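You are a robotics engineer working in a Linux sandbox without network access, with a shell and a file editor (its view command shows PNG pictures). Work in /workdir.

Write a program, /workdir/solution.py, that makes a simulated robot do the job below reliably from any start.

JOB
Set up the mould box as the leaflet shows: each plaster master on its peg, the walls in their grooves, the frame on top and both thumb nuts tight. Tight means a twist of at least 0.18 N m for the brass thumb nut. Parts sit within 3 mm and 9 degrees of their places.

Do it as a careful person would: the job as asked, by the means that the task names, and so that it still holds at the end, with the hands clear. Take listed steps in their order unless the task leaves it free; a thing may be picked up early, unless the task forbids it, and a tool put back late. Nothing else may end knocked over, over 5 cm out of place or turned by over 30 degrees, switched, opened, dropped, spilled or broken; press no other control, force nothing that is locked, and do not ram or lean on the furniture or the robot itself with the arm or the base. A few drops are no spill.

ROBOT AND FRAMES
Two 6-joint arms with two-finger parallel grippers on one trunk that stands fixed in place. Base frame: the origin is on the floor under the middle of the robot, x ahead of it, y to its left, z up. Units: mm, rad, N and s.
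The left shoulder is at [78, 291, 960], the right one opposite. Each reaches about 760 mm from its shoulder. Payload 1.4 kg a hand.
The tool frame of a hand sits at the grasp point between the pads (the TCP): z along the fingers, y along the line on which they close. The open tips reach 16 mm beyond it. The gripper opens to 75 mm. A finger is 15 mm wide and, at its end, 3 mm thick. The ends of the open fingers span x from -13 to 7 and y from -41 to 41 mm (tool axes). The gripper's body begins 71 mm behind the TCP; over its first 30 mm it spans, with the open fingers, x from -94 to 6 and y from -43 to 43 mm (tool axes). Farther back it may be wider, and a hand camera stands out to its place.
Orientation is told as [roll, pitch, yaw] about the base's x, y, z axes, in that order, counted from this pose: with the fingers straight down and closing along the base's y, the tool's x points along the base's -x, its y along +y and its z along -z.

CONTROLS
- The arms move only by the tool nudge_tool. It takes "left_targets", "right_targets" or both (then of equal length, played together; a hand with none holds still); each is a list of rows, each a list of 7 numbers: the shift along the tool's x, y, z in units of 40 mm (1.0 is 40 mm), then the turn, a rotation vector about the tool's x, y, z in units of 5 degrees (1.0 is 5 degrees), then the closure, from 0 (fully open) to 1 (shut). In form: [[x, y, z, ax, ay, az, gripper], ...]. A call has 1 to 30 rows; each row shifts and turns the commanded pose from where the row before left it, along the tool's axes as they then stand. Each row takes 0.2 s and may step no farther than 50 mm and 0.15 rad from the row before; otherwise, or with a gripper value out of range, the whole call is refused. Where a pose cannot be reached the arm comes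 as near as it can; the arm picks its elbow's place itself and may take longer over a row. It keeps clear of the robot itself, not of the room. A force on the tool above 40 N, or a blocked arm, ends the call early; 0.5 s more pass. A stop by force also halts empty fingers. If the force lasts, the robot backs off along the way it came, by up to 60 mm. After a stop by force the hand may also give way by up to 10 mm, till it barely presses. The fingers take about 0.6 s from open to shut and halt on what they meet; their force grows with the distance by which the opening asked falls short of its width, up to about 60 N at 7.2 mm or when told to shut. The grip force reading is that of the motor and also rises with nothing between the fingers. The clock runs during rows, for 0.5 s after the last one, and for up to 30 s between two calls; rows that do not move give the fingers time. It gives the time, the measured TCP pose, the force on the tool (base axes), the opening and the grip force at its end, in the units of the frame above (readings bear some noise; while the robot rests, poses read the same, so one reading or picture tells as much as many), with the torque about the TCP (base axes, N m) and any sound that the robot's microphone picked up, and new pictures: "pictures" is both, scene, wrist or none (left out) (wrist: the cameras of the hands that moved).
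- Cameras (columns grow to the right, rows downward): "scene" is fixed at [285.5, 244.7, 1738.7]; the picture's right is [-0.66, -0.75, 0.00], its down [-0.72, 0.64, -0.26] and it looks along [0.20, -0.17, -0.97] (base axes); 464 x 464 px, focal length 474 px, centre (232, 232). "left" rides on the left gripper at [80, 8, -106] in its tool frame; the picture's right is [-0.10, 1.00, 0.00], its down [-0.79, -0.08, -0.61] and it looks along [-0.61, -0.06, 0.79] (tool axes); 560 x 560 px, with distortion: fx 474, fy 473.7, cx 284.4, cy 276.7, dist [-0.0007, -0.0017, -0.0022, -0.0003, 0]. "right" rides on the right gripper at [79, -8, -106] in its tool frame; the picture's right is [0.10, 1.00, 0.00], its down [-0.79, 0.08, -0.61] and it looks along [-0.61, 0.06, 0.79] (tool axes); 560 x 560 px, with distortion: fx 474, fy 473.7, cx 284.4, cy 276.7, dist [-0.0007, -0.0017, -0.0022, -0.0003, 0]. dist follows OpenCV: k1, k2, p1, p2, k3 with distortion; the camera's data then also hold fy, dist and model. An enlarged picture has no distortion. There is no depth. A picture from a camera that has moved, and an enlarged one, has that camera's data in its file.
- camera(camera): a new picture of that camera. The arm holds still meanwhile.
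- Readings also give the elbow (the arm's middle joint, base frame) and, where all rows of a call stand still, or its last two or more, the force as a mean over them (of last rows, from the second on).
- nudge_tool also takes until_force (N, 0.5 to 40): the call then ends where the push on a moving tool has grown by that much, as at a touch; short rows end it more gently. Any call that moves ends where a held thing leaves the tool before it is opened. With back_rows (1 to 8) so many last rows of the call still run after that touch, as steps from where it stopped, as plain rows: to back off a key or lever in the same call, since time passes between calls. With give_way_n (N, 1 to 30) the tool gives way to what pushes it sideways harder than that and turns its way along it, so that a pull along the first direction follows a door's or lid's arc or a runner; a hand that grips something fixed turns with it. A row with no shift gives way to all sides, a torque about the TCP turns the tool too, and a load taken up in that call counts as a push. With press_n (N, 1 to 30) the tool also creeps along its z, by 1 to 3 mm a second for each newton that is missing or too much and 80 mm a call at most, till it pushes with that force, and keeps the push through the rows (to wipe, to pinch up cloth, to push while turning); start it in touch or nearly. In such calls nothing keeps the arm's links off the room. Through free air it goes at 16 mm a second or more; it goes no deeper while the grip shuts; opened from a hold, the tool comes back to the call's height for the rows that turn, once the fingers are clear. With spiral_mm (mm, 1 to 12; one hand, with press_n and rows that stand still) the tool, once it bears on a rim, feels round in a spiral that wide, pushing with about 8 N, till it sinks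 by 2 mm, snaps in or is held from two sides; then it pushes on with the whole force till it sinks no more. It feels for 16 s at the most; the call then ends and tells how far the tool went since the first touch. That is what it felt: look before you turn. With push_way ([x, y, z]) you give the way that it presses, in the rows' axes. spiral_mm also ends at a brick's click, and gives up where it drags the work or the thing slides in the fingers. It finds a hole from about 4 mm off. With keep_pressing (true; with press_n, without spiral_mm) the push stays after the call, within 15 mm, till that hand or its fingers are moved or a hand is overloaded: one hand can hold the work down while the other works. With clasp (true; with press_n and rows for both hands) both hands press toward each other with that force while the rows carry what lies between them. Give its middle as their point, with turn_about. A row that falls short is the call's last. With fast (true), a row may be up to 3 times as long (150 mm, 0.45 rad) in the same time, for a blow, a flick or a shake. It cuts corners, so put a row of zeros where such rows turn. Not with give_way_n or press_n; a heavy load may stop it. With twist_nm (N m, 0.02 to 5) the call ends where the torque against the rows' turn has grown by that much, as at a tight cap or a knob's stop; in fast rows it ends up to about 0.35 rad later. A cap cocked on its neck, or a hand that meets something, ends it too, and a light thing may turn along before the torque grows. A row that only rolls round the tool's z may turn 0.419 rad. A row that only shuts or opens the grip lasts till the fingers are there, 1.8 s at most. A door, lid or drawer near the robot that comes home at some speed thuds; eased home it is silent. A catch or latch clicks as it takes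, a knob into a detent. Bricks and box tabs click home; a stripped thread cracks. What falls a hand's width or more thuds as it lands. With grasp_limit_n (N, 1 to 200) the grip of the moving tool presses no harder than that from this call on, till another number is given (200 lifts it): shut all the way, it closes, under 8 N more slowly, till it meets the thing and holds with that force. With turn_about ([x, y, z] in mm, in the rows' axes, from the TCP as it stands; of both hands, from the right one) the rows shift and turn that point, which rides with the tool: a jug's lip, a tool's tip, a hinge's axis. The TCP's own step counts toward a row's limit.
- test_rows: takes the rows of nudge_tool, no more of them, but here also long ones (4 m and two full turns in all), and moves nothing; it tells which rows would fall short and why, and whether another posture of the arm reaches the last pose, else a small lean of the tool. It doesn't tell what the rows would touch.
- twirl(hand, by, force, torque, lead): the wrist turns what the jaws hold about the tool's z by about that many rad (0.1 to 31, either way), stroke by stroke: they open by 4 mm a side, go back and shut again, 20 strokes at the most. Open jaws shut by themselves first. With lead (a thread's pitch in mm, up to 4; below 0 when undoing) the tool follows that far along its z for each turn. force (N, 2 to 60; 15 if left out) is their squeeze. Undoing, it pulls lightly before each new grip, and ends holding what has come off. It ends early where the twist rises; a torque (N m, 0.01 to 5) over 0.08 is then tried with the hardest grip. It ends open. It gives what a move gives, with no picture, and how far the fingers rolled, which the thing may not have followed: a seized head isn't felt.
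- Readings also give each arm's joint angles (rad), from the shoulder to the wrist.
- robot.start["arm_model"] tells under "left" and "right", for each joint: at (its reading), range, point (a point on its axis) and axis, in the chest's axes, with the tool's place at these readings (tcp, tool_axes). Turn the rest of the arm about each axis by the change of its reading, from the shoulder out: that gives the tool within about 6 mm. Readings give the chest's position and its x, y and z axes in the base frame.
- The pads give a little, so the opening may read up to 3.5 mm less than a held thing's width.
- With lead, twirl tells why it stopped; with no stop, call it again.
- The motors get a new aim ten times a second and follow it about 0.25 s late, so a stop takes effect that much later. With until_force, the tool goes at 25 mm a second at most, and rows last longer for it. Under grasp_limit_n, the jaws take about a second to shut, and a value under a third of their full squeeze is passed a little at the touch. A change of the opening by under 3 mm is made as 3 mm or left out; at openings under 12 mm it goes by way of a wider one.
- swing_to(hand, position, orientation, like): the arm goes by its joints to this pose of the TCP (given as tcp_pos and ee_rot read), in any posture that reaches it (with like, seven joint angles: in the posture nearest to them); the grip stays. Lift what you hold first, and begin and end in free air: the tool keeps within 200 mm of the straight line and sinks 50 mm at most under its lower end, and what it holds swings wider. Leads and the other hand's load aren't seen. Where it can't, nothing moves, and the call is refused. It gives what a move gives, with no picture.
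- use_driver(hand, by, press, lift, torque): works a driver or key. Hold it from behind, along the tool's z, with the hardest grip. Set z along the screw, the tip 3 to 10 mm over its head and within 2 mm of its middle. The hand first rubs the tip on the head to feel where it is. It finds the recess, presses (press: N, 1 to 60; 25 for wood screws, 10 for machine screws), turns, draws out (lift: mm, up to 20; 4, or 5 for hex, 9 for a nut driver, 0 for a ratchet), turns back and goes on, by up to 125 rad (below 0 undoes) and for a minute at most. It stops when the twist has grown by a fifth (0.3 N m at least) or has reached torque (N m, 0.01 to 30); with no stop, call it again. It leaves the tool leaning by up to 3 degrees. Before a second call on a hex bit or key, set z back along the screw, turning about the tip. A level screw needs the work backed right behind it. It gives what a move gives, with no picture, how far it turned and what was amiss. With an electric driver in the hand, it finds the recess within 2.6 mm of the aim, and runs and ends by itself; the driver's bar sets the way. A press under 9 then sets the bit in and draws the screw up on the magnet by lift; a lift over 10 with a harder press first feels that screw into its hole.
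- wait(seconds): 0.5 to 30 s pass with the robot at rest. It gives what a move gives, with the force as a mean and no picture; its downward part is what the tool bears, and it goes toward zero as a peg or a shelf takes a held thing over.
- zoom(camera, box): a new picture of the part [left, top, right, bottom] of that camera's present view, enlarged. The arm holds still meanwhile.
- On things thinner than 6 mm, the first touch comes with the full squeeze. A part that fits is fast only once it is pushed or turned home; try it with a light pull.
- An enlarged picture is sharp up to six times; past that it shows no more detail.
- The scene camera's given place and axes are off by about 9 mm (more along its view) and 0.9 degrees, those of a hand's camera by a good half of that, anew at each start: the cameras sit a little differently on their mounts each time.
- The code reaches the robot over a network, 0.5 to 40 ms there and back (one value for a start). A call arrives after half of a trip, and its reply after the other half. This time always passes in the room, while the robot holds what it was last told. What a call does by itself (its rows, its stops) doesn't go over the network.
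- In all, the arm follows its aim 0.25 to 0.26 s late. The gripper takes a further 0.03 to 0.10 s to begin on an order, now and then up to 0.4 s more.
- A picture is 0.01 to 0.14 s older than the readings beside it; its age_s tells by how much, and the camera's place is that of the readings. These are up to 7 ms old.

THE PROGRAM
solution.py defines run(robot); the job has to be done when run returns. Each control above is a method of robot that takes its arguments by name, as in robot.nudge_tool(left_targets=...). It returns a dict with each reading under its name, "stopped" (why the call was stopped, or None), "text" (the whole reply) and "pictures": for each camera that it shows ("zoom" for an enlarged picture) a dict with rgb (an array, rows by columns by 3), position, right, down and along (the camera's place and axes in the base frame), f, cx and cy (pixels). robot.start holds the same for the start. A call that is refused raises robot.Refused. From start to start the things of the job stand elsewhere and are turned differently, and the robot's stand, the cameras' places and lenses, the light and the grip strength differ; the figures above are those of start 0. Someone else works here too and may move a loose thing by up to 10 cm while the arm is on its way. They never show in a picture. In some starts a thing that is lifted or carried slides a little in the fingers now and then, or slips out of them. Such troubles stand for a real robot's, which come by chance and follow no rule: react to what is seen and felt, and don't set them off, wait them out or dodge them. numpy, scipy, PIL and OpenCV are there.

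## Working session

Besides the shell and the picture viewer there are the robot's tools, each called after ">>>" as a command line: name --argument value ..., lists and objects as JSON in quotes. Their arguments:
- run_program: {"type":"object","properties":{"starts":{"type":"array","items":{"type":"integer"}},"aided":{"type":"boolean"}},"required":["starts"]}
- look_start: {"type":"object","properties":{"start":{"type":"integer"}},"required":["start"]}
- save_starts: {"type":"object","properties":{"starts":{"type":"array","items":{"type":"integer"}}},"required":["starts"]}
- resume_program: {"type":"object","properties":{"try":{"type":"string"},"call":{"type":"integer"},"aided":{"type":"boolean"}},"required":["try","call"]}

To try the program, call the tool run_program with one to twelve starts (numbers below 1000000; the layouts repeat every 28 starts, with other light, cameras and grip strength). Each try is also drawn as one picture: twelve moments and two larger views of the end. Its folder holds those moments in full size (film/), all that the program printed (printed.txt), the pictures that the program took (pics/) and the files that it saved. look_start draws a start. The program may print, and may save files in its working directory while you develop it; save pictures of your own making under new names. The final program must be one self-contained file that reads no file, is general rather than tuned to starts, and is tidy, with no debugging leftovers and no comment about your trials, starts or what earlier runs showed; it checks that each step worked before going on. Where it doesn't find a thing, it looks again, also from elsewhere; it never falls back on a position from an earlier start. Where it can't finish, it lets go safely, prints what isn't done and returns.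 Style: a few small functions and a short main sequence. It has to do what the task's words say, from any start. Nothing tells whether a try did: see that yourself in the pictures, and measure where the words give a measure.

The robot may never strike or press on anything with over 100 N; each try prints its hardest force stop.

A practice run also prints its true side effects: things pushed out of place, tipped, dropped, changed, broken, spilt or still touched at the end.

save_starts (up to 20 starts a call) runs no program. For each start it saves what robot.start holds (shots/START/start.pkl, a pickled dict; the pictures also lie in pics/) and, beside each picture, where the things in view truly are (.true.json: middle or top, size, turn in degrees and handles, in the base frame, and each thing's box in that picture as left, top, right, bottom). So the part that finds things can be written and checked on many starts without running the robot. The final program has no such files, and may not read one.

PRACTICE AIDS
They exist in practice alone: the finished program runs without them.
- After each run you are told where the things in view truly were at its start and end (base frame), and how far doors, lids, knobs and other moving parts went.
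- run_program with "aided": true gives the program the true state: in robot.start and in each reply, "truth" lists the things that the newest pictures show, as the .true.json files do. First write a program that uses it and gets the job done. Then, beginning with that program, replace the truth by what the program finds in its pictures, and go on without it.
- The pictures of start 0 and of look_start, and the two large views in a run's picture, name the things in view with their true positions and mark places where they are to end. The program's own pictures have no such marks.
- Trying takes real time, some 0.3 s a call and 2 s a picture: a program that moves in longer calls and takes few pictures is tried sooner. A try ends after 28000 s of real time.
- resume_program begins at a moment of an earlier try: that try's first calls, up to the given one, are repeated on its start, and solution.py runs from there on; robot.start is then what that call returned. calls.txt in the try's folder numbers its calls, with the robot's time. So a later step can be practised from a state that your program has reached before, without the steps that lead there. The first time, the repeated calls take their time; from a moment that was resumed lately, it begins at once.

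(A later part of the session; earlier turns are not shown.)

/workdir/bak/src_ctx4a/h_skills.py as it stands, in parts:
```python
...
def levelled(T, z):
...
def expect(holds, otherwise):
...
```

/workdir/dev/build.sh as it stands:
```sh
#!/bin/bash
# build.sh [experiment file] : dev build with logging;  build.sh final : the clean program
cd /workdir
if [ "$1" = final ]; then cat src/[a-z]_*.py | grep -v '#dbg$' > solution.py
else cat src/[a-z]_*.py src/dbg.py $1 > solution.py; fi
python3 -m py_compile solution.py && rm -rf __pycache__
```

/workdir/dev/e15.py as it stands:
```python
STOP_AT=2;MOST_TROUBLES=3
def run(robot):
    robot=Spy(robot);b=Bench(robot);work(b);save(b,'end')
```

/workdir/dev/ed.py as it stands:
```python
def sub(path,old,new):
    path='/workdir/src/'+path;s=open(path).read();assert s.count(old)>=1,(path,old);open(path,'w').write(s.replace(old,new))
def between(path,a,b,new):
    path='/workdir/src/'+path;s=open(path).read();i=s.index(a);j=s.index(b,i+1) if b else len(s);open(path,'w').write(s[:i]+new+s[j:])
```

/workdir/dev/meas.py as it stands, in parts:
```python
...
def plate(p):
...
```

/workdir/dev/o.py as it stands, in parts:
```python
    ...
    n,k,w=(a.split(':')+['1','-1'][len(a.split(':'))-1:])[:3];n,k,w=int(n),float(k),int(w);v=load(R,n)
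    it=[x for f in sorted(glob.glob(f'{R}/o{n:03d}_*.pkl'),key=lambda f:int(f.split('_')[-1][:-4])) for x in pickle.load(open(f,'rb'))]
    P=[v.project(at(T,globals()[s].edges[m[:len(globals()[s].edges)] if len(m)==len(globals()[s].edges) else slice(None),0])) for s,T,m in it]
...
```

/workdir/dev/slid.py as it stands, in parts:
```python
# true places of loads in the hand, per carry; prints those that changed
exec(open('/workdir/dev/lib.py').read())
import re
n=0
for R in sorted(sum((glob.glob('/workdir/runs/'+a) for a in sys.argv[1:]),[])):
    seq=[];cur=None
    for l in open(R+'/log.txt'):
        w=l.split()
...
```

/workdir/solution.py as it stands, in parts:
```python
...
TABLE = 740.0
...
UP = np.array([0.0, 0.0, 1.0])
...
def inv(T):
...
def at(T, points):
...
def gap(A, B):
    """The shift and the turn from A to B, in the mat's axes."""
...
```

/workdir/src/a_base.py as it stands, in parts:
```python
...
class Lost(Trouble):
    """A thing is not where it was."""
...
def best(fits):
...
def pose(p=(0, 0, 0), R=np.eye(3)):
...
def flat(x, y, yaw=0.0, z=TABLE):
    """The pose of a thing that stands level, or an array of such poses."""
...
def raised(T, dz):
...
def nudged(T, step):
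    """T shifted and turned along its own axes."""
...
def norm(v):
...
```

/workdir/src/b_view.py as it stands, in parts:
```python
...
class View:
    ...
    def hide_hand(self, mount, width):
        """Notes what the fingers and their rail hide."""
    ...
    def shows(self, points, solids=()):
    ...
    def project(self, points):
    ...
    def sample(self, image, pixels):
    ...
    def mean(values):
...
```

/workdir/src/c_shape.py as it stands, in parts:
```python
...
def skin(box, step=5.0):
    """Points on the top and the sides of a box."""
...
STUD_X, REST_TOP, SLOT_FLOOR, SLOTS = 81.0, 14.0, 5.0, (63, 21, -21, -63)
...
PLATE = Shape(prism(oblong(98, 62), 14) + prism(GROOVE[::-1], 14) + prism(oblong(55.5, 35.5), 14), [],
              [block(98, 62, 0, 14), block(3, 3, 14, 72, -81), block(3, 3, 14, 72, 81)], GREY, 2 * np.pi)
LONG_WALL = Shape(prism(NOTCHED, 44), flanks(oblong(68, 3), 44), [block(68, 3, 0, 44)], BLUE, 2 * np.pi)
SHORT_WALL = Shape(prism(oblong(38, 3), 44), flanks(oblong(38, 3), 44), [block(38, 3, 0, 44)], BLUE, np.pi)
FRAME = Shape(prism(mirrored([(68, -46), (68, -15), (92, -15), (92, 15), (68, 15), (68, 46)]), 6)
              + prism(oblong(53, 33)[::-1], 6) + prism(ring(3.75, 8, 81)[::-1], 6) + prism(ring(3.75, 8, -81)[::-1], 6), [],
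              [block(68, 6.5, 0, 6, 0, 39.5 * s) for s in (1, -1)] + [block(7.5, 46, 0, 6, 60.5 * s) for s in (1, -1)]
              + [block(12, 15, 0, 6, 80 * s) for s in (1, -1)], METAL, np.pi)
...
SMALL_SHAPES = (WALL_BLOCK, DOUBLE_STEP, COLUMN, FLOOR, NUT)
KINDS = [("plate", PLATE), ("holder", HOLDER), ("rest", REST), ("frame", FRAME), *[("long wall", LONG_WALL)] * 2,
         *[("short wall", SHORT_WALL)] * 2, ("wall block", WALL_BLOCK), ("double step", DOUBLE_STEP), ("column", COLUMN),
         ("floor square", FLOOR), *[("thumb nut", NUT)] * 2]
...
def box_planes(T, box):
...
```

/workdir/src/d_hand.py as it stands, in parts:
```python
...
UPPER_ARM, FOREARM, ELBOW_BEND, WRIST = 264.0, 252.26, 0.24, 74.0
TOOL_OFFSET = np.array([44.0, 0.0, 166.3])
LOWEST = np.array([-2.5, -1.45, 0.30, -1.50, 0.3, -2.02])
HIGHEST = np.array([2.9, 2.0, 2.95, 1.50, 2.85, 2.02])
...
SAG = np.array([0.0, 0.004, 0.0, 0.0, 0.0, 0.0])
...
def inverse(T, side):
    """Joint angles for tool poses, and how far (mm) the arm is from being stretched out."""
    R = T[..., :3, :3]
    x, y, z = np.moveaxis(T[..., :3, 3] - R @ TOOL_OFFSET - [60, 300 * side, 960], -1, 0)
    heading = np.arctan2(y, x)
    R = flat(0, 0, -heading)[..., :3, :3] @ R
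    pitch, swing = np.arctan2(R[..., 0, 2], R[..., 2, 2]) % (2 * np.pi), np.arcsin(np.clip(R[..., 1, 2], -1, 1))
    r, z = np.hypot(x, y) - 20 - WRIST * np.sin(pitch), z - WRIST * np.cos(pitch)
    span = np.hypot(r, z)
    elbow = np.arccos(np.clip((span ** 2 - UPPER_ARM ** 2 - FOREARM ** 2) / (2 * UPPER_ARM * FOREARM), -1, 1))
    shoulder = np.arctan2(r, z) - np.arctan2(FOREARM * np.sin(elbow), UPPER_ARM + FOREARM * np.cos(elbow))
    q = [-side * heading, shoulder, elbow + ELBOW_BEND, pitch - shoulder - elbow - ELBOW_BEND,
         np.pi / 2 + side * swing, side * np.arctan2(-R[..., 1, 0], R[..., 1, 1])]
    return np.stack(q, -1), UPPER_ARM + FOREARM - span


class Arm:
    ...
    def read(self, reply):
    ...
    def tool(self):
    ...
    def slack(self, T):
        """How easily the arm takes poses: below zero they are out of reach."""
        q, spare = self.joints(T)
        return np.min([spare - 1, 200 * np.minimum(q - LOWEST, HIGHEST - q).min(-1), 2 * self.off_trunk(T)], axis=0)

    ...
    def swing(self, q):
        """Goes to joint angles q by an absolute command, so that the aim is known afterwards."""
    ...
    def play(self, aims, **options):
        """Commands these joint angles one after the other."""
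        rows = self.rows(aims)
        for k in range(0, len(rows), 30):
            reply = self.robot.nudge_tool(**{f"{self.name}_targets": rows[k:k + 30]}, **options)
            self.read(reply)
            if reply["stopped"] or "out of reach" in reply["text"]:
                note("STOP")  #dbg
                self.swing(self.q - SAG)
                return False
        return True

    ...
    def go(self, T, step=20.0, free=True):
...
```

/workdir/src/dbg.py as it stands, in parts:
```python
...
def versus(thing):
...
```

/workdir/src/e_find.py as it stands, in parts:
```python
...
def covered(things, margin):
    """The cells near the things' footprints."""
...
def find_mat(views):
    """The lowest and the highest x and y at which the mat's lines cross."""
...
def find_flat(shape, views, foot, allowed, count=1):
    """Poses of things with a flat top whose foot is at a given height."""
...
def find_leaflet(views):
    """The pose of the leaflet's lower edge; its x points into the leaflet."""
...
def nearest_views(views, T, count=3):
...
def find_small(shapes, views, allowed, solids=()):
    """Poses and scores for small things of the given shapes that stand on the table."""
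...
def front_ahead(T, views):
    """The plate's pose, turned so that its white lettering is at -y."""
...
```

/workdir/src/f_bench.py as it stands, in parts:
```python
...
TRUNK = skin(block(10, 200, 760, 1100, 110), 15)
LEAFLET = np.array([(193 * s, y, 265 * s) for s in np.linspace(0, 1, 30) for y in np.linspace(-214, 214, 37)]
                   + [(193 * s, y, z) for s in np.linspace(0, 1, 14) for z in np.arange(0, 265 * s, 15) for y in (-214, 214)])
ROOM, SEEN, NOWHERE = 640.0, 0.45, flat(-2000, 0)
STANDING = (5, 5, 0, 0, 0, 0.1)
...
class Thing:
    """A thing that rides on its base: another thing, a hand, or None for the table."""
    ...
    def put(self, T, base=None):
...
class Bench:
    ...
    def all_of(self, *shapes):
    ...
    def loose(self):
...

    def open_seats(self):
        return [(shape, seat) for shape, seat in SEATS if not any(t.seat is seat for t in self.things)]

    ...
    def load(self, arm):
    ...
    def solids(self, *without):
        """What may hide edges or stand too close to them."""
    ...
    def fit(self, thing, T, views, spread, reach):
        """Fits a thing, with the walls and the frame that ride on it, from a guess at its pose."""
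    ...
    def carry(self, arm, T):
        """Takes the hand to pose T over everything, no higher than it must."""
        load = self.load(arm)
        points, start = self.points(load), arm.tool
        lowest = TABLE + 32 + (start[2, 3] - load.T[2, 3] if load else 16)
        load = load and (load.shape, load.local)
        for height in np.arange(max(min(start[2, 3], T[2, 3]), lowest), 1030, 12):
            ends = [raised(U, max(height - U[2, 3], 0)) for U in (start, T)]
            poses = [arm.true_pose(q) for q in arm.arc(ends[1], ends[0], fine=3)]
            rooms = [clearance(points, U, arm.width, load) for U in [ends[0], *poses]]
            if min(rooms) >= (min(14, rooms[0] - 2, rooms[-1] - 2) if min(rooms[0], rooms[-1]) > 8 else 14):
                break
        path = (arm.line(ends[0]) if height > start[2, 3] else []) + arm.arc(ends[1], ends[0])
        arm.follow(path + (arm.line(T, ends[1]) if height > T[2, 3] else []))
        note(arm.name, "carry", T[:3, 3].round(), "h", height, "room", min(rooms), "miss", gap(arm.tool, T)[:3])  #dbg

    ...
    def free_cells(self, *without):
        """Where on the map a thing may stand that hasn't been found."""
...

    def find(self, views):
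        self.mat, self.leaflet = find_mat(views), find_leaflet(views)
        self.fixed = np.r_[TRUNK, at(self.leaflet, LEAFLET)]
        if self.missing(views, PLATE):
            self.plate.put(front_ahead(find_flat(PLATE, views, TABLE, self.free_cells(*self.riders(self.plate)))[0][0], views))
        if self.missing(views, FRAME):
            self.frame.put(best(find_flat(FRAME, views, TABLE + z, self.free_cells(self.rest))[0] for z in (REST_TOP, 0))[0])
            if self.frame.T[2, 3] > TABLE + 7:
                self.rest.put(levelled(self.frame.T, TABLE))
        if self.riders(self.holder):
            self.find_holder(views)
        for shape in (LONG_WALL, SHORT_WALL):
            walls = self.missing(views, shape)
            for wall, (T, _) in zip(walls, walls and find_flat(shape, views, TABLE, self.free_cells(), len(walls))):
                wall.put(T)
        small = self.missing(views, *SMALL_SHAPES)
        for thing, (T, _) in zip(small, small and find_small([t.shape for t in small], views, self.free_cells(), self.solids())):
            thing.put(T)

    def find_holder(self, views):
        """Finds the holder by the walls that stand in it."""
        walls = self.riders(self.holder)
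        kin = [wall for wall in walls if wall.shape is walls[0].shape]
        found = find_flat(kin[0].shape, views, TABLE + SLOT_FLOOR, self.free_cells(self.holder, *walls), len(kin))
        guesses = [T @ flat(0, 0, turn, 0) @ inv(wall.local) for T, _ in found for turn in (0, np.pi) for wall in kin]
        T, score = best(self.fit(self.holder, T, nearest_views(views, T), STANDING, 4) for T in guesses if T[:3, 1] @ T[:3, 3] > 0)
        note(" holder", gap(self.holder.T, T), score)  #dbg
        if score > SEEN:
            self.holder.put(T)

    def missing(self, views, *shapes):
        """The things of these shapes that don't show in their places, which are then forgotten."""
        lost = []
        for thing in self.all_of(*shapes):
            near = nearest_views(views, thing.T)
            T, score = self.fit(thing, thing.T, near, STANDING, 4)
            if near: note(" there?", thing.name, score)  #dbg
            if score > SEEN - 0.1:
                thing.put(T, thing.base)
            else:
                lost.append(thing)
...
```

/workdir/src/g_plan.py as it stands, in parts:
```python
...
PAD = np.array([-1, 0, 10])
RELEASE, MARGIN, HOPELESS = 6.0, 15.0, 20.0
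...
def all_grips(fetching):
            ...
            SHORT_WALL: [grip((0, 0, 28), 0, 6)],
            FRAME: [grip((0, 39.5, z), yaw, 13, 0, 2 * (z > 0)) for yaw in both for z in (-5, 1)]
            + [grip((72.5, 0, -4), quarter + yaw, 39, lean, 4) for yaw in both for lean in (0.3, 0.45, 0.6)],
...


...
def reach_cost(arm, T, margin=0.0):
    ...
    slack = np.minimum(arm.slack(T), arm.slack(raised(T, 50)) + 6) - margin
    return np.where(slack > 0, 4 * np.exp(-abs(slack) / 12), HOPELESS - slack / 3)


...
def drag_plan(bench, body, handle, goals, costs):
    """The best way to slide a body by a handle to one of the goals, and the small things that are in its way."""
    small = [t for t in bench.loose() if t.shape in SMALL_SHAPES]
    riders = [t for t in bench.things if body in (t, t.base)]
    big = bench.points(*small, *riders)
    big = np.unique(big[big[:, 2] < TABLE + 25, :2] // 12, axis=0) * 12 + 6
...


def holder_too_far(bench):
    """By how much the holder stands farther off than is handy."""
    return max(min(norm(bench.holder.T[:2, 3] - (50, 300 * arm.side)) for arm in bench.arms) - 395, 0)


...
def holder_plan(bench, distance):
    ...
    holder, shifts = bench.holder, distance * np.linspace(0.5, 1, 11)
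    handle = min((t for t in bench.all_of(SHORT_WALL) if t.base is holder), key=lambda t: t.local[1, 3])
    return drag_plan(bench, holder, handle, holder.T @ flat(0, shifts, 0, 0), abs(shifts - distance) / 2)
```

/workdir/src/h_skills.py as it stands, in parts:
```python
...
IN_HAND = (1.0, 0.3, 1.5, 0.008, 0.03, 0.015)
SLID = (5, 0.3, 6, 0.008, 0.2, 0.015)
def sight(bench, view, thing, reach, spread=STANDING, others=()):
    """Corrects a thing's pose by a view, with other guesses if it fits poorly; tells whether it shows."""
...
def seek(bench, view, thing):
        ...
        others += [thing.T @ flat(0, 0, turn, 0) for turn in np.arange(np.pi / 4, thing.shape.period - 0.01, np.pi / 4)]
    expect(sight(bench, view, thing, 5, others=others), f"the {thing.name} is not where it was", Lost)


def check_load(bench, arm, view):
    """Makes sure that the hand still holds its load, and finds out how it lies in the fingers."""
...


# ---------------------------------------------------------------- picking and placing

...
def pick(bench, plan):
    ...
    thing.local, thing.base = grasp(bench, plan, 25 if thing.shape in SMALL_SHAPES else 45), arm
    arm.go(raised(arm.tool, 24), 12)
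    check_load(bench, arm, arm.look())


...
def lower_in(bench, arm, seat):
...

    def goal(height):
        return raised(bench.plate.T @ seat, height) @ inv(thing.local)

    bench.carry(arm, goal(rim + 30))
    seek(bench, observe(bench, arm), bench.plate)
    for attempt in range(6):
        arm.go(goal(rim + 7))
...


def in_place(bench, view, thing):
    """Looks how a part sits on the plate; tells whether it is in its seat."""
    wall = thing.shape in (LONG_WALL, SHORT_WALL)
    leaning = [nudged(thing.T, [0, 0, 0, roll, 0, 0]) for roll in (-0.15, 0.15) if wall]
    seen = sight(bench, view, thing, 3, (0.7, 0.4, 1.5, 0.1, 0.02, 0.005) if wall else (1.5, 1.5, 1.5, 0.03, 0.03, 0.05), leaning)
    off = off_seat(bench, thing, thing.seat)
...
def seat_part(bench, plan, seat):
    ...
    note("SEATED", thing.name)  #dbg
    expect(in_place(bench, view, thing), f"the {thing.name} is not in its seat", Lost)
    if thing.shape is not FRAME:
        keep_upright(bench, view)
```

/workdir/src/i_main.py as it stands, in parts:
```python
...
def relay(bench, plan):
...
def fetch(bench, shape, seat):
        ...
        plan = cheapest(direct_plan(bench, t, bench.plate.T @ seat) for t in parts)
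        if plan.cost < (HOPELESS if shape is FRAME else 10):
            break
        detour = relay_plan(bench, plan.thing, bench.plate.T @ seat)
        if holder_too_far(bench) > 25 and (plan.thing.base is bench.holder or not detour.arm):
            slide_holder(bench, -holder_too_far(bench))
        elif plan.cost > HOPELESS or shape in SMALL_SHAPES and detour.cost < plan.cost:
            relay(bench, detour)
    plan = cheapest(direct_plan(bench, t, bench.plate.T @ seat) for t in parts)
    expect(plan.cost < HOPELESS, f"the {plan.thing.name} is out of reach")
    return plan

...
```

```bash
cd /workdir; cat > /tmp/e.py <<'EOF'
exec(open('/workdir/dev/ed.py').read())
# reach
sub('d_hand.py','''(2 * UPPER_ARM * FOREARM), -1, 1))''','''(2 * UPPER_ARM * FOREARM), -1, 0.99))''')
sub('d_hand.py','[spare - 1, 200','[spare - 1.3, 200')
sub('d_hand.py','LOWEST = np.array([-2.5, -1.45, 0.30,','LOWEST = np.array([-2.5, -1.45, 0.1,')
sub('g_plan.py','4 * np.exp(-abs(slack) / 12), HOPELESS','4 * np.exp(-abs(slack) / 12) + 4 * np.exp(-abs(slack) / 4), HOPELESS')
sub('d_hand.py','''                self.swing(self.q - SAG)
                return False''','''                self.swing(self.q - SAG)
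                expect(not reply["stopped"], f"the {self.name} hand lost its load or met something", Lost)
                return False''')
sub('f_bench.py','''        note(arm.name, "carry"''','''        expect(norm(gap(arm.tool, T)[:3]) < 35, f"the {arm.name} hand fell short")
        note(arm.name, "carry"''')
# survey
between('f_bench.py','    def find(self, views):',None,'''    def find(self, views):
        self.mat, self.leaflet = find_mat(views), find_leaflet(views)
        self.fixed = np.r_[TRUNK, at(self.leaflet, LEAFLET)]
        T = front_ahead(find_flat(PLATE, views, TABLE, self.free_cells(*self.things))[0][0], views)
        flipped = self.riders(self.plate) and T[:3, 0] @ self.plate.T[:3, 0] < 0
        self.confirm(self.plate, views, [T @ flat(0, 0, np.pi, 0) if flipped else T])
        if self.frame.seat is None:
            self.find_frame(views)
        if self.riders(self.holder):
            self.find_holder(views)
        for shape in (LONG_WALL, SHORT_WALL):
            walls = self.missing(views, shape)
            for wall, (T, _) in zip(walls, walls and find_flat(shape, views, TABLE, self.free_cells(*self.small()), len(walls))):
                wall.put(T)
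        small = self.missing(views, *SMALL_SHAPES)
        for thing, (T, _) in zip(small, small and find_small([t.shape for t in small], views, self.free_cells(), self.solids())):
            thing.put(T)

    def confirm(self, thing, views, guesses=()):
        """Puts a thing where it fits best, of its old place and the guesses, and tells whether it shows there."""
        T, score = best(self.fit(thing, T, nearest_views(views, T), STANDING, 4) for T in [thing.T, *guesses])
        note(" there?", thing.name, gap(thing.T, T)[:3], score)  #dbg
        if score > SEEN:
            thing.put(T, thing.base)
        return score > SEEN

    def find_frame(self, views):
        cells = self.free_cells(self.rest, *self.loose())
        cells &= ~covered([(PLATE, self.plate.T)], 6)
        if not self.confirm(self.frame, views, [find_flat(FRAME, views, TABLE + z, cells)[0][0] for z in (REST_TOP, 0)]):
            self.frame.put(NOWHERE)
        elif self.frame.base is None and self.frame.T[2, 3] > TABLE + 7:
            self.rest.put(levelled(self.frame.T, TABLE))

    def find_holder(self, views):
        """Finds the holder by the walls that stand in it."""
        walls = self.riders(self.holder)
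        kin = [wall for wall in walls if wall.shape is walls[0].shape]
        found = find_flat(kin[0].shape, views, TABLE + SLOT_FLOOR, self.free_cells(self.holder, *walls, *self.small()), len(kin))
        guesses = [T @ flat(0, 0, turn, 0) @ inv(wall.local) for T, _ in found for turn in (0, np.pi) for wall in kin]
        self.confirm(self.holder, views, [T for T in guesses if T[:3, 1] @ T[:3, 3] > 0])

    def missing(self, views, *shapes):
        """The loose things of these shapes that have to be sought on the table."""
        lost = [t for t in self.loose() if t.shape in shapes and not (t.base and self.confirm(t, views))]
        for thing in lost:
            thing.put(NOWHERE)
        return lost
''')
sub('f_bench.py','''    def open_seats(self):''','''    def small(self):
        return [t for t in self.loose() if t.shape in SMALL_SHAPES]

    def open_seats(self):''')
sub('g_plan.py','''    small = [t for t in bench.loose() if t.shape in SMALL_SHAPES]
    riders = [t for t in bench.things if body in (t, t.base)]
''','''    small, riders = bench.small(), [body, *bench.riders(body)]
''')
sub('g_plan.py','for z in (-5, 1)]','for z in (-9, 1)]')
sub('g_plan.py','''    handle = min((t for t in bench.all_of(SHORT_WALL) if t.base is holder), key=lambda t: t.local[1, 3])''','''    handle = min(bench.riders(holder), key=lambda t: t.local[1, 3])''')
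sub('g_plan.py','''    return max(min(norm(bench.holder.T[:2, 3] - (50, 300 * arm.side)) for arm in bench.arms) - 395, 0)''','''    distance = min(norm(bench.holder.T[:2, 3] - (50, 300 * arm.side)) for arm in bench.arms)
    return max(distance - 395, 0) if len(bench.riders(bench.holder)) > 1 else 0''')
sub('i_main.py','''        if plan.cost < (HOPELESS if shape is FRAME else 10):
            break''','''        if plan.cost < (5 if shape in SMALL_SHAPES else HOPELESS if shape is FRAME else 10):
            break''')
sub('i_main.py','''(plan.thing.base is bench.holder or not detour.arm):''','''(plan.thing.base is bench.holder or plan.cost > HOPELESS and not detour.arm):''')
sub('i_main.py','''        elif plan.cost > HOPELESS or shape in SMALL_SHAPES and detour.cost < plan.cost:
            relay(bench, detour)
''','''        elif plan.cost > HOPELESS or shape in SMALL_SHAPES and detour.cost < plan.cost:
            relay(bench, detour)
        else:
            break
''')
# loads
between('h_skills.py','def check_load','# ---------------------------------------------------------------- picking','''def slid_poses(arm, T, along, down, turns):
    """A load's pose T after it has slid in the fingers in each of these ways, and how unlikely that is."""
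    pad = arm.tool @ pose(PAD)
    ahead = np.cross(pad[:3, 1], -UP)
    ways = np.array(list(itertools.product(along, down, turns)))
    turned = {turn: nudged(pad, [0, 0, 0, 0, turn, 0]) @ inv(pad) @ T for turn in turns}
    return np.array([pose(x * ahead - z * UP) @ turned[turn] for x, z, turn in ways]), abs(ways) @ [0.03, 0.006, 0.4]


def fit_load(bench, arm, view):
    """Finds by its edges how the load lies in the fingers."""
    thing = bench.load(arm)
    T, score = bench.fit(thing, thing.T, [view], IN_HAND, 2.5)
    if score < 0.65:
        turns = (0,) if thing.shape in SMALL_SHAPES else (0, -0.2, 0.2, -0.4, 0.4)
        guesses = slid_poses(arm, thing.T, (0,), (3, 6, 9, 13), turns)[0]
        U, other = best(bench.fit(thing, U, [view], SLID if len(turns) > 1 else IN_HAND, 3) for U in guesses)
        note(" SLID" if other > max(0.6, score + 0.15) else " slid?", gap(thing.T, U)[:3], np.degrees(gap(thing.T, U)[3:]), "s", score, other)  #dbg
        if other > max(0.6, score + 0.15):
            T, score = U, other
    note(" load", thing.name, gap(thing.T, T)[:3], np.degrees(gap(thing.T, T)[3:]), "s", score, versus(Thing(thing.name, thing.shape, T)))  #dbg
    show(view, [(thing.shape, T)], bench.solids(thing))  #dbg
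    if score > SEEN:
        thing.put(T, arm)


def relief(view, points):
    """How steeply the picture changes at each set of points, scaled so that products of two sets tell their likeness."""
    steep = np.hypot(*np.gradient(cv2.GaussianBlur(np.log(view.rgb.astype("f4").mean(2) + 10), (0, 0), 1.5)))
    values = view.sample(steep / (steep + 0.02), view.project(points))
    values -= values.mean(-1, keepdims=True)
    return values / (norm(values)[..., None] + 1e-9)


def note_looks(thing, view):
    """Notes the pattern of a small load's face."""
    points = np.concatenate([skin(box + [[0], [0.4]], 0.8) for box in thing.shape.boxes])
    points = points[view.shows(at(thing.T, points), [box_planes(thing.T, box) for box in thing.shape.boxes])]
    points = np.random.default_rng(0).permutation(points)[:900]
    thing.looks = thing.local, points, relief(view, at(thing.T, points))


def track_load(arm, thing, view):
    """Finds by its pattern how a small load has slid since it was taken."""
    first, points, pattern = thing.looks
    poses, unlikely = slid_poses(arm, arm.tool @ first, np.arange(-3, 4) * 0.6, np.arange(-6, 24) * 0.5, np.arange(-3, 4) * 0.07)
    likeness = relief(view, points @ poses[:, :3, :3].transpose(0, 2, 1) + poses[:, None, :3, 3]) @ pattern
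    k = np.argmax(likeness - unlikely)
    note(" load" if unlikely[k] < 0.01 else " load SLID", thing.name, gap(arm.tool @ first, poses[k])[:3], np.degrees(gap(arm.tool @ first, poses[k])[3:]), "ncc", likeness[k], likeness[unlikely.argmin()], versus(Thing(thing.name, thing.shape, poses[k])))  #dbg
    if likeness[k] > 0.3:
        thing.put(poses[k], arm)
    show(view, [(thing.shape, thing.T)], ())  #dbg


def check_load(bench, arm, view):
    """Makes sure that the hand still holds its load, and finds out how it lies in the fingers."""
    thing = bench.load(arm)
    expect(arm.width > thing.width - 3, f"the {thing.name} slipped out of the fingers", Lost)
    if thing.looks:
        return track_load(arm, thing, view)
    fit_load(bench, arm, view)
    if thing.shape in SMALL_SHAPES:
        note_looks(thing, view)


''')
sub('h_skills.py','''    arm.go(raised(arm.tool, 24), 12)''','''    thing.looks = None
    arm.go(raised(arm.tool, 24), 12)''')
sub('h_skills.py','for roll in (-0.15, 0.15) if wall]','for roll in (-0.22, -0.11, 0.11, 0.22) if wall]')
sub('h_skills.py','''    wall = thing.shape in (LONG_WALL, SHORT_WALL)
''','''    wall = thing.shape in (LONG_WALL, SHORT_WALL)
    thing.put(bench.plate.T @ thing.seat, bench.plate)
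''')
sub('h_skills.py','''    expect(sight(bench, view, thing, 5, others=others), f"the''','''    expect(sight(bench, view, thing, 5, others=others), f"the''')
sub('h_skills.py','''    if score > SEEN:
        thing.put(T, thing.base)
    return score > SEEN
''','''    seen = score > (0.6 if thing is bench.plate else SEEN)
    if seen:
        thing.put(T, thing.base)
    return seen
''')
sub('h_skills.py','''    expect(in_place(bench, view, thing), f"the {thing.name} is not in its seat", Lost)
''','''    if not in_place(bench, view, thing):
        thing.seat = None
        raise Lost(f"the {thing.name} is not in its seat")
''')
sub('h_skills.py','''    def goal(height):
        return raised(bench.plate.T @ seat, height) @ inv(thing.local)
''','''    def goal(height):
        return pose(arm.tool[:3, 0] * offset) @ raised(bench.plate.T @ seat, height) @ inv(thing.local)

    offset = 0''')
sub('h_skills.py','for attempt in range(6):','for attempt, offset in enumerate((0, 0, 1, -1, 2, -2)):')
EOF
python3 /tmp/e.py
cat > dev/t5.py <<'EOF'
# photometric tracking on saved carries
exec(open('/workdir/dev/lib.py').read())
show=lambda *a:None;versus=lambda t:''
out=[]
def note(*a): out.append('(%.1f,%.1f)p%.0f %.2f/%.2f'%(np.hypot(*a[2][:2]),a[2][2],norm(a[3]),a[5],a[6]))
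class A: pass
for R in sorted(sum((glob.glob('/workdir/runs/'+a) for a in sys.argv[1:]),[])):
    seq=[]
    for l in open(R+'/log.txt'):
        w=l.split()
        if w[1]=='GRASP': cur=[' '.join(w[2:w.index('cost')-1]),w[0],[]];seq.append(cur)
        if w[1]=='VIEW': vn=int(w[2])
        if w[1]=='load': cur[2].append(vn)
    for name,call,L in seq:
        sh=dict(KINDS)[name]
        if sh not in SMALL_SHAPES or len(L)<2: continue
        out.clear()
        for k,n in enumerate(L[:5]):
            v=load(R,n);v.hide_hand(v.d['mount'],v.width);a=A();a.tool=a.T=v.d['tool']
            if k==0: t=Thing(name,sh,pickle.load(open(sorted(glob.glob(f'{R}/o{n:03d}_*'))[0],'rb'))[0][1],a);note_looks(t,v)
            else: t.base=a;track_load(a,t,v)
        print(R[-7:],L[0],name[:6],' '.join(out))
EOF
time python3 dev/t5.py '022_start7' '022_start13' '022_start11' '022_start0' 022_start2 021_start21
```

```text
start21 25 wall b (0.7,0.5)p4 0.57/0.53 (0.0,-0.5)p0 0.60/0.60 (0.0,0.0)p0 0.68/0.68
start21 32 double (0.0,0.0)p0 0.75/0.75
start21 36 double (0.6,-1.0)p0 0.55/0.52 (0.6,-1.0)p0 0.55/0.52 (0.0,0.0)p0 0.48/0.48
start21 43 column (0.0,0.0)p0 0.57/0.57 (0.0,-0.5)p0 0.60/0.59 (0.0,-0.5)p0 0.60/0.59
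start21 50 floor  (0.0,-0.5)p0 0.47/0.45 (0.0,-0.5)p0 0.57/0.53 (0.0,0.0)p0 0.59/0.59
_start0 41 double (0.0,-0.0)p0 0.84/0.84
_start0 48 wall b (0.0,0.0)p0 0.42/0.42 (0.6,-1.0)p0 0.75/0.72 (0.6,-0.5)p0 0.79/0.76
_start0 55 double (0.0,0.0)p0 0.63/0.63 (0.0,-0.0)p0 0.65/0.65 (0.0,0.0)p0 0.58/0.58
_start0 62 column (0.0,0.0)p0 0.40/0.40 (0.0,-0.5)p0 0.42/0.41 (0.0,-1.0)p0 0.42/0.40 (0.0,-0.5)p0 0.42/0.41
_start0 71 floor  (0.6,-0.5)p0 0.19/0.17 (0.6,-0.5)p0 0.37/0.35 (0.0,0.5)p0 0.29/0.27
start11 25 wall b (0.0,-0.0)p0 0.79/0.79
start11 29 wall b (0.0,0.0)p0 0.59/0.59 (0.0,0.0)p0 0.67/0.67 (0.0,-0.0)p0 0.65/0.65
start11 36 double (0.0,-0.0)p0 0.68/0.68
start11 40 double (0.0,-0.0)p0 0.45/0.45 (0.0,-0.0)p0 0.63/0.63 (0.6,-0.5)p0 0.64/0.62
start11 66 column (0.0,0.0)p0 0.78/0.78 (0.0,0.0)p0 0.81/0.81 (0.0,0.0)p0 0.79/0.79
start11 73 floor  (0.0,0.0)p0 0.59/0.59
start11 77 floor  (0.6,-0.5)p0 0.49/0.47 (1.2,-1.5)p0 0.55/0.48 (0.6,-0.5)p0 0.55/0.51 (0.6,-0.5)p0 0.52/0.48
start13 25 wall b (0.0,-0.0)p0 0.51/0.51 (0.0,-0.5)p0 0.42/0.41 (0.0,0.0)p0 0.67/0.67
start13 32 double (0.0,0.0)p0 0.51/0.51 (1.2,-1.0)p0 0.51/0.44 (0.5,-0.8)p4 0.43/0.36 (0.0,0.5)p0 0.47/0.40
_start2 22 floor  (0.0,-0.0)p0 0.74/0.74
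_start2 26 column (0.0,0.5)p0 0.75/0.74
_start2 30 thumb  (0.0,-0.0)p0 0.61/0.61
_start7 22 thumb  (0.0,-0.0)p0 0.82/0.82
_start7 29 wall b (0.0,0.0)p0 0.70/0.70 (0.0,0.0)p0 0.49/0.49 (0.0,0.0)p0 0.80/0.80
_start7 36 double (0.6,-0.5)p0 0.45/0.42 (0.0,0.0)p0 0.50/0.50 (0.2,-1.0)p4 0.59/0.52
_start7 43 column (0.0,-0.5)p0 0.77/0.76 (0.0,-0.5)p0 0.78/0.78 (0.0,-0.5)p0 0.79/0.79
_start7 50 floor  (0.0,-3.0)p0 0.44/0.39 (0.0,-4.0)p0 0.61/0.44 (0.0,-3.0)p0 0.60/0.51
real	0m10.332s
user	0m15.382s
sys	0m1.740s
```

```bash
cd /workdir; cat > /tmp/e.py <<'EOF'
exec(open('/workdir/dev/ed.py').read())
sub('h_skills.py','[0.03, 0.006, 0.4]','[0.1, 0.006, 0.7]')
between('h_skills.py','def relief(','    values -=','''def relief(view, points):
    """The picture's slopes at each set of points, scaled so that the product of two sets tells their likeness."""
    gy, gx = np.gradient(cv2.GaussianBlur(np.log(view.rgb.astype("f4").mean(2) + 10), (0, 0), 1.5))
    slope = np.dstack([gx, gy]) / (np.hypot(gx, gy)[..., None] + 0.01)
    values = view.sample(slope, view.project(points)).reshape(*points.shape[:-2], -1)
''')
EOF
python3 /tmp/e.py; python3 dev/t5.py '022_start7' '022_start13' '022_start11' '022_start0'
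```

```text
_start0 41 double (0.0,-0.0)p0 0.91/0.91
_start0 48 wall b (0.0,0.5)p0 0.77/0.77 (0.0,0.0)p0 0.82/0.82 (0.0,0.5)p0 0.83/0.82
_start0 55 double (0.0,0.5)p0 0.77/0.76 (0.0,-0.0)p0 0.72/0.72 (0.0,0.5)p0 0.71/0.69
_start0 62 column (0.0,1.0)p0 0.39/0.37 (0.0,0.0)p0 0.49/0.49 (0.0,0.5)p0 0.47/0.46 (0.0,0.5)p0 0.49/0.49
_start0 71 floor  (0.0,1.0)p0 0.42/0.38 (0.0,0.5)p0 0.55/0.54 (0.0,1.0)p0 0.64/0.59
start11 25 wall b (0.0,-0.0)p0 0.73/0.73
start11 29 wall b (0.0,0.0)p0 0.75/0.75 (0.0,0.0)p0 0.80/0.80 (0.0,-0.0)p0 0.79/0.79
start11 36 double (0.0,-0.0)p0 0.70/0.70
start11 40 double (0.0,-0.0)p0 0.67/0.67 (0.0,0.5)p0 0.67/0.65 (0.0,0.5)p0 0.64/0.64
start11 66 column (0.0,0.0)p0 0.71/0.71 (0.0,0.0)p0 0.82/0.82 (0.0,0.0)p0 0.81/0.81
start11 73 floor  (0.0,0.0)p0 0.74/0.74
start11 77 floor  (0.0,0.5)p0 0.45/0.44 (0.0,0.5)p0 0.57/0.56 (0.0,0.5)p0 0.59/0.58 (0.0,0.5)p0 0.58/0.57
start13 25 wall b (0.0,-0.0)p0 0.73/0.73 (0.0,0.5)p0 0.67/0.65 (0.0,0.0)p0 0.80/0.80
start13 32 double (0.0,0.0)p0 0.57/0.57 (0.0,0.0)p0 0.64/0.64 (0.0,0.5)p0 0.48/0.42 (0.0,0.0)p0 0.50/0.50
_start7 22 thumb  (0.0,-0.0)p0 0.72/0.72
_start7 29 wall b (0.0,0.0)p0 0.37/0.37 (0.0,0.0)p0 0.67/0.67 (0.0,0.0)p0 0.79/0.79
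_start7 36 double (0.0,0.5)p0 0.73/0.72 (0.0,0.5)p0 0.74/0.73 (0.0,0.5)p0 0.65/0.62
_start7 43 column (0.0,-0.5)p0 0.74/0.74 (0.0,0.0)p0 0.71/0.71 (0.0,3.0)p0 0.70/0.67
_start7 50 floor  (0.0,-5.0)p0 0.52/0.24 (0.0,-5.0)p0 0.68/0.34 (0.0,-3.5)p0 0.55/0.35
```

```bash
cd /workdir; sed -i 's/np.arange(-6, 24) \* 0.5/np.arange(-2, 24) * 0.5/' src/h_skills.py; dev/build.sh dev/e15.py
```

```text
(no output)
```

>>> run_program --starts '[0,1,2,7,9,13]' --aided true

```text
start 0: the program ran to its end; ended at 573 s after 352 calls; force stops 0; side effects: none; picture: runs/023_start0/film.png
truly, at the start (base frame, mm): grooved mould plate middle [491.0, 125.0, 776.0], turned 0.0 degrees; wall block master middle [362.0, 300.0, 749.0], turned -133.0 degrees; double step master middle [347.0, 221.0, 751.0], turned -102.0 degrees; fluted column master middle [447.0, -43.0, 752.0], turned -168.0 degrees; floor square master middle [385.0, -92.0, 746.0], turned -52.0 degrees; long mould wall middle [581.0, 339.0, 767.0], turned -75.0 degrees; short mould wall middle [500.0, 318.0, 767.0], turned -75.0 degrees; long mould wall middle [540.0, 328.0, 767.0], turned -75.0 degrees; short mould wall middle [459.0, 307.0, 767.0], turned -75.0 degrees; clamping frame middle [510.0, -210.0, 757.0], turned -66.0 degrees; brass thumb nut middle [364.0, 26.0, 747.0], turned -3.0 degrees; brass thumb nut middle [513.0, -44.0, 747.0], turned 148.0 degrees; slotted parts holder middle [520.0, 323.0, 749.0], turned -75.0 degrees; ribbed parts rest middle [510.0, -210.0, 747.0], turned -66.0 degrees
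truly, at the end (base frame, mm): grooved mould plate middle [422.0, 105.0, 776.0], turned -25.0 degrees; wall block master middle [405.0, 132.0, 763.0], turned 155.0 degrees; double step master middle [454.0, 107.0, 765.0], turned -25.0 degrees; fluted column master middle [436.0, 78.0, 766.0], turned -148.0 degrees; floor square master middle [390.0, 103.0, 760.0], turned -25.0 degrees; long mould wall middle [406.0, 68.0, 770.0], turned 155.0 degrees; short mould wall middle [453.0, 305.0, 767.0], turned -76.0 degrees; long mould wall middle [439.0, 140.0, 770.0], turned -25.0 degrees; short mould wall middle [412.0, 294.0, 767.0], turned -76.0 degrees; clamping frame middle [510.0, -210.0, 757.0], turned -66.0 degrees; brass thumb nut middle [364.0, 26.0, 747.0], turned -3.0 degrees; brass thumb nut middle [513.0, -44.0, 747.0], turned 148.0 degrees; slotted parts holder middle [473.0, 310.0, 749.0], turned -76.0 degrees; ribbed parts rest middle [510.0, -210.0, 747.0], turned -66.0 degrees
Trying again: the thumb nut is not where it was.
Trying again: the long wall would not go in.
Trying again: a part is out of reach.

start 1: the program ran to its end; ended at 248 s after 128 calls; force stops 0; side effects: mo wall is still touched; picture: runs/023_start1/film.png
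truly, at the start (base frame, mm): grooved mould plate middle [466.0, 107.0, 776.0], turned 113.0 degrees; wall block master middle [302.0, 154.0, 749.0], turned 63.0 degrees; double step master middle [321.0, 101.0, 751.0], turned 179.0 degrees; fluted column master middle [318.0, 52.0, 752.0], turned -61.0 degrees; floor square master middle [242.0, -154.0, 746.0], turned -71.0 degrees; long mould wall middle [448.0, 305.0, 767.0], turned -123.0 degrees; short mould wall middle [378.0, 351.0, 767.0], turned -123.0 degrees; long mould wall middle [413.0, 328.0, 767.0], turned -123.0 degrees; short mould wall middle [343.0, 374.0, 767.0], turned -123.0 degrees; clamping frame middle [426.0, -141.0, 757.0], turned -84.0 degrees; brass thumb nut middle [266.0, 4.0, 747.0], turned 116.0 degrees; brass thumb nut middle [321.0, -15.0, 747.0], turned -163.0 degrees; slotted parts holder middle [396.0, 339.0, 749.0], turned -123.0 degrees; ribbed parts rest middle [426.0, -141.0, 747.0], turned -84.0 degrees
truly, at the end (base frame, mm): grooved mould plate middle [434.0, 107.0, 776.0], turned 77.0 degrees; wall block master middle [305.0, 152.0, 747.0], turned 64.0 degrees; double step master middle [321.0, 101.0, 751.0], turned 179.0 degrees; fluted column master middle [318.0, 52.0, 752.0], turned -61.0 degrees; floor square master middle [242.0, -154.0, 746.0], turned -71.0 degrees; long mould wall middle [448.0, 305.0, 767.0], turned -123.0 degrees; long mould wall middle [413.0, 328.0, 767.0], turned -123.0 degrees; clamping frame middle [426.0, -141.0, 757.0], turned -84.0 degrees; brass thumb nut middle [266.0, 4.0, 747.0], turned 116.0 degrees; brass thumb nut middle [321.0, -15.0, 747.0], turned -163.0 degrees; slotted parts holder middle [396.0, 339.0, 749.0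], turned -123.0 degrees; ribbed parts rest middle [426.0, -141.0, 747.0], turned -84.0 degrees; leaflet middle [749.0, 69.0, 873.0], turned -83.0 degrees
Trying again: the fingers missed the wall block.
Trying again: the wall block has moved.
Trying again: the fingers missed the wall block.

start 2: the program ran to its end; ended at 460 s after 241 calls; force stops 0; side effects: mo wall is still touched; picture: runs/023_start2/film.png
truly, at the start (base frame, mm): grooved mould plate middle [557.0, 92.0, 776.0], turned -79.0 degrees; wall block master middle [683.0, 126.0, 749.0], turned 45.0 degrees; double step master middle [724.0, 362.0, 751.0], turned -51.0 degrees; fluted column master middle [413.0, 196.0, 752.0], turned 174.0 degrees; floor square master middle [382.0, 119.0, 746.0], turned 131.0 degrees; long mould wall middle [596.0, 360.0, 767.0], turned -72.0 degrees; short mould wall middle [517.0, 334.0, 767.0], turned -72.0 degrees; long mould wall middle [556.0, 347.0, 767.0], turned -72.0 degrees; short mould wall middle [477.0, 321.0, 767.0], turned -72.0 degrees; clamping frame middle [559.0, -189.0, 757.0], turned -84.0 degrees; brass thumb nut middle [403.0, -48.0, 747.0], turned 37.0 degrees; brass thumb nut middle [442.0, 120.0, 747.0], turned 175.0 degrees; ribbed parts rest middle [559.0, -189.0, 747.0], turned -84.0 degrees; door middle [-100.0, 672.0, 999.0], turned to 0.0 degrees (shut 0.0, open 100.0); slotted parts holder middle [537.0, 341.0, 749.0], turned -72.0 degrees
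truly, at the end (base frame, mm): grooved mould plate middle [417.0, 103.0, 776.0], turned -54.0 degrees; wall block master middle [531.0, 196.0, 747.0], turned 62.0 degrees; double step master middle [724.0, 362.0, 751.0], turned -51.0 degrees; fluted column master middle [352.0, 230.0, 752.0], turned 176.0 degrees; floor square master middle [337.0, 38.0, 746.0], turned 130.0 degrees; long mould wall middle [596.0, 360.0, 767.0], turned -72.0 degrees; short mould wall middle [517.0, 334.0, 767.0], turned -72.0 degrees; long mould wall middle [556.0, 347.0, 767.0], turned -72.0 degrees; short mould wall middle [477.0, 321.0, 767.0], turned -72.0 degrees; clamping frame middle [559.0, -189.0, 757.0], turned -84.0 degrees; brass thumb nut middle [403.0, -48.0, 747.0], turned 37.0 degrees; brass thumb nut middle [352.0, 372.0, 747.0], turned -173.0 degrees; slotted parts holder middle [537.0, 341.0, 749.0], turned -72.0 degrees; leaflet middle [832.0, 12.0, 873.0], turned -86.0 degrees; ribbed parts rest middle [559.0, -189.0, 747.0], turned -84.0 degrees
truly, parts that move: door turns from 0 (shut) to 100 (open) degrees: 0 at the start, 0 to 0 on the way, 0 at the end
Trying again: the plate is not where it was.
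Trying again: the fingers missed the wall block.
Trying again: the fingers missed the wall block.

start 7: the program ran to its end; ended at 602 s after 380 calls; force stops 0; side effects: none; picture: runs/023_start7/film.png
truly, at the start (base frame, mm): grooved mould plate middle [552.0, 127.0, 776.0], turned -76.0 degrees; wall block master middle [463.0, 336.0, 749.0], turned 120.0 degrees; double step master middle [352.0, 437.0, 751.0], turned 45.0 degrees; fluted column master middle [487.0, -41.0, 752.0], turned -2.0 degrees; floor square master middle [459.0, -125.0, 746.0], turned -55.0 degrees; long mould wall middle [665.0, 364.0, 767.0], turned -88.0 degrees; short mould wall middle [581.0, 362.0, 767.0], turned -88.0 degrees; long mould wall middle [623.0, 363.0, 767.0], turned -88.0 degrees; short mould wall middle [539.0, 361.0, 767.0], turned -88.0 degrees; clamping frame middle [574.0, -170.0, 757.0], turned -90.0 degrees; brass thumb nut middle [396.0, -79.0, 747.0], turned 57.0 degrees; brass thumb nut middle [407.0, 205.0, 747.0], turned -50.0 degrees; ribbed parts rest middle [574.0, -170.0, 747.0], turned -90.0 degrees; door middle [-100.0, 722.0, 999.0], turned to 0.0 degrees (shut 0.0, open 100.0)
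truly, at the end (base frame, mm): grooved mould plate middle [418.0, 86.0, 776.0], turned -52.0 degrees; wall block master middle [415.0, 116.0, 763.0], turned 128.0 degrees; double step master middle [447.0, 72.0, 765.0], turned -53.0 degrees; fluted column master middle [418.0, 54.0, 766.0], turned -179.0 degrees; floor square master middle [388.0, 98.0, 760.0], turned -53.0 degrees; long mould wall middle [386.0, 62.0, 770.0], turned 128.0 degrees; short mould wall middle [382.0, 132.0, 770.0], turned -142.0 degrees; long mould wall middle [449.0, 109.0, 770.0], turned -52.0 degrees; short mould wall middle [453.0, 38.0, 770.0], turned 38.0 degrees; clamping frame middle [418.0, 85.0, 795.0], turned -52.0 degrees; brass thumb nut middle [396.0, -79.0, 747.0], turned 57.0 degrees; brass thumb nut middle [370.0, 229.0, 747.0], turned -45.0 degrees; ribbed parts rest middle [574.0, -170.0, 747.0], turned -90.0 degrees; leaflet middle [770.0, 47.0, 873.0], turned -91.0 degrees; slotted parts holder middle [591.0, 362.0, 749.0], turned -90.0 degrees
truly, parts that move: door turns from 0 (shut) to 100 (open) degrees: 0 at the start, 0 to 0 on the way, 0 at the end

start 9: the program ran to its end; ended at 711 s after 425 calls; force stops 0; side effects: none; picture: runs/023_start9/film.png
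truly, at the start (base frame, mm): grooved mould plate middle [450.0, 55.0, 776.0], turned -83.0 degrees; wall block master middle [639.0, 401.0, 749.0], turned 15.0 degrees; double step master middle [385.0, 208.0, 751.0], turned 58.0 degrees; fluted column master middle [328.0, -189.0, 752.0], turned -76.0 degrees; floor square master middle [301.0, 80.0, 746.0], turned 165.0 degrees; long mould wall middle [604.0, 230.0, 767.0], turned -102.0 degrees; short mould wall middle [522.0, 247.0, 767.0], turned -102.0 degrees; long mould wall middle [563.0, 239.0, 767.0], turned -102.0 degrees; short mould wall middle [481.0, 256.0, 767.0], turned -102.0 degrees; clamping frame middle [553.0, -190.0, 757.0], turned -79.0 degrees; brass thumb nut middle [375.0, -156.0, 747.0], turned 93.0 degrees; brass thumb nut middle [458.0, -269.0, 747.0], turned 95.0 degrees; ribbed parts rest middle [553.0, -190.0, 747.0], turned -79.0 degrees; slotted parts holder middle [542.0, 243.0, 749.0], turned -102.0 degrees
truly, at the end (base frame, mm): grooved mould plate middle [358.0, 46.0, 776.0], turned -46.0 degrees; wall block master middle [352.0, 77.0, 763.0], turned -46.0 degrees; double step master middle [388.0, 37.0, 765.0], turned -46.0 degrees; fluted column master middle [362.0, 16.0, 766.0], turned -78.0 degrees; floor square master middle [327.0, 55.0, 760.0], turned -136.0 degrees; long mould wall middle [327.0, 15.0, 770.0], turned 134.0 degrees; short mould wall middle [315.0, 92.0, 779.0], turned -136.0 degrees; long mould wall middle [389.0, 76.0, 770.0], turned -46.0 degrees; short mould wall middle [411.0, 270.0, 767.0], turned -102.0 degrees; clamping frame middle [553.0, -190.0, 757.0], turned -79.0 degrees; brass thumb nut middle [375.0, -156.0, 747.0], turned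 93.0 degrees; brass thumb nut middle [458.0, -269.0, 747.0], turned 95.0 degrees; slotted parts holder middle [472.0, 257.0, 749.0], turned -102.0 degrees; ribbed parts rest middle [553.0, -190.0, 747.0], turned -79.0 degrees; leaflet middle [778.0, 52.0, 873.0], turned -98.0 degrees
Trying again: the fingers missed the plate.
Trying again: the fingers missed the floor square.
Trying again: the plate is not where it was.

start 13: the program ran to its end; ended at 590 s after 388 calls; force stops 0; side effects: none; picture: runs/023_start13/film.png
truly, at the start (base frame, mm): grooved mould plate middle [344.0, 193.0, 776.0], turned -101.0 degrees; wall block master middle [497.0, 468.0, 749.0], turned -3.0 degrees; double step master middle [448.0, 499.0, 751.0], turned -179.0 degrees; fluted column master middle [704.0, -1.0, 752.0], turned -129.0 degrees; floor square master middle [620.0, 165.0, 746.0], turned 171.0 degrees; long mould wall middle [597.0, 382.0, 767.0], turned -83.0 degrees; short mould wall middle [514.0, 372.0, 767.0], turned -83.0 degrees; long mould wall middle [555.0, 377.0, 767.0], turned -83.0 degrees; short mould wall middle [472.0, 367.0, 767.0], turned -83.0 degrees; clamping frame middle [515.0, -75.0, 757.0], turned -85.0 degrees; brass thumb nut middle [474.0, 105.0, 747.0], turned -148.0 degrees; brass thumb nut middle [539.0, 206.0, 747.0], turned 151.0 degrees; ribbed parts rest middle [515.0, -75.0, 747.0], turned -85.0 degrees; slotted parts holder middle [535.0, 374.0, 749.0], turned -83.0 degrees; door middle [-150.0, 772.0, 999.0], turned to 0.0 degrees (shut 0.0, open 100.0)
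truly, at the end (base frame, mm): grooved mould plate middle [344.0, 96.0, 776.0], turned -52.0 degrees; wall block master middle [341.0, 127.0, 763.0], turned -52.0 degrees; double step master middle [373.0, 83.0, 765.0], turned -52.0 degrees; fluted column master middle [344.0, 66.0, 766.0], turned -152.0 degrees; floor square master middle [314.0, 108.0, 760.0], turned -52.0 degrees; long mould wall middle [313.0, 72.0, 770.0], turned 129.0 degrees; short mould wall middle [308.0, 143.0, 770.0], turned -142.0 degrees; long mould wall middle [374.0, 121.0, 770.0], turned -52.0 degrees; short mould wall middle [381.0, 51.0, 770.0], turned -142.0 degrees; clamping frame middle [345.0, 97.0, 795.0], turned -52.0 degrees; brass thumb nut middle [474.0, 105.0, 747.0], turned -148.0 degrees; brass thumb nut middle [539.0, 206.0, 747.0], turned 151.0 degrees; ribbed parts rest middle [515.0, -75.0, 747.0], turned -85.0 degrees; slotted parts holder middle [523.0, 378.0, 749.0], turned -82.0 degrees
truly, parts that move: door turns from 0 (shut) to 100 (open) degrees: 0 at the start, 0 to 0 on the way, 0 at the end
```

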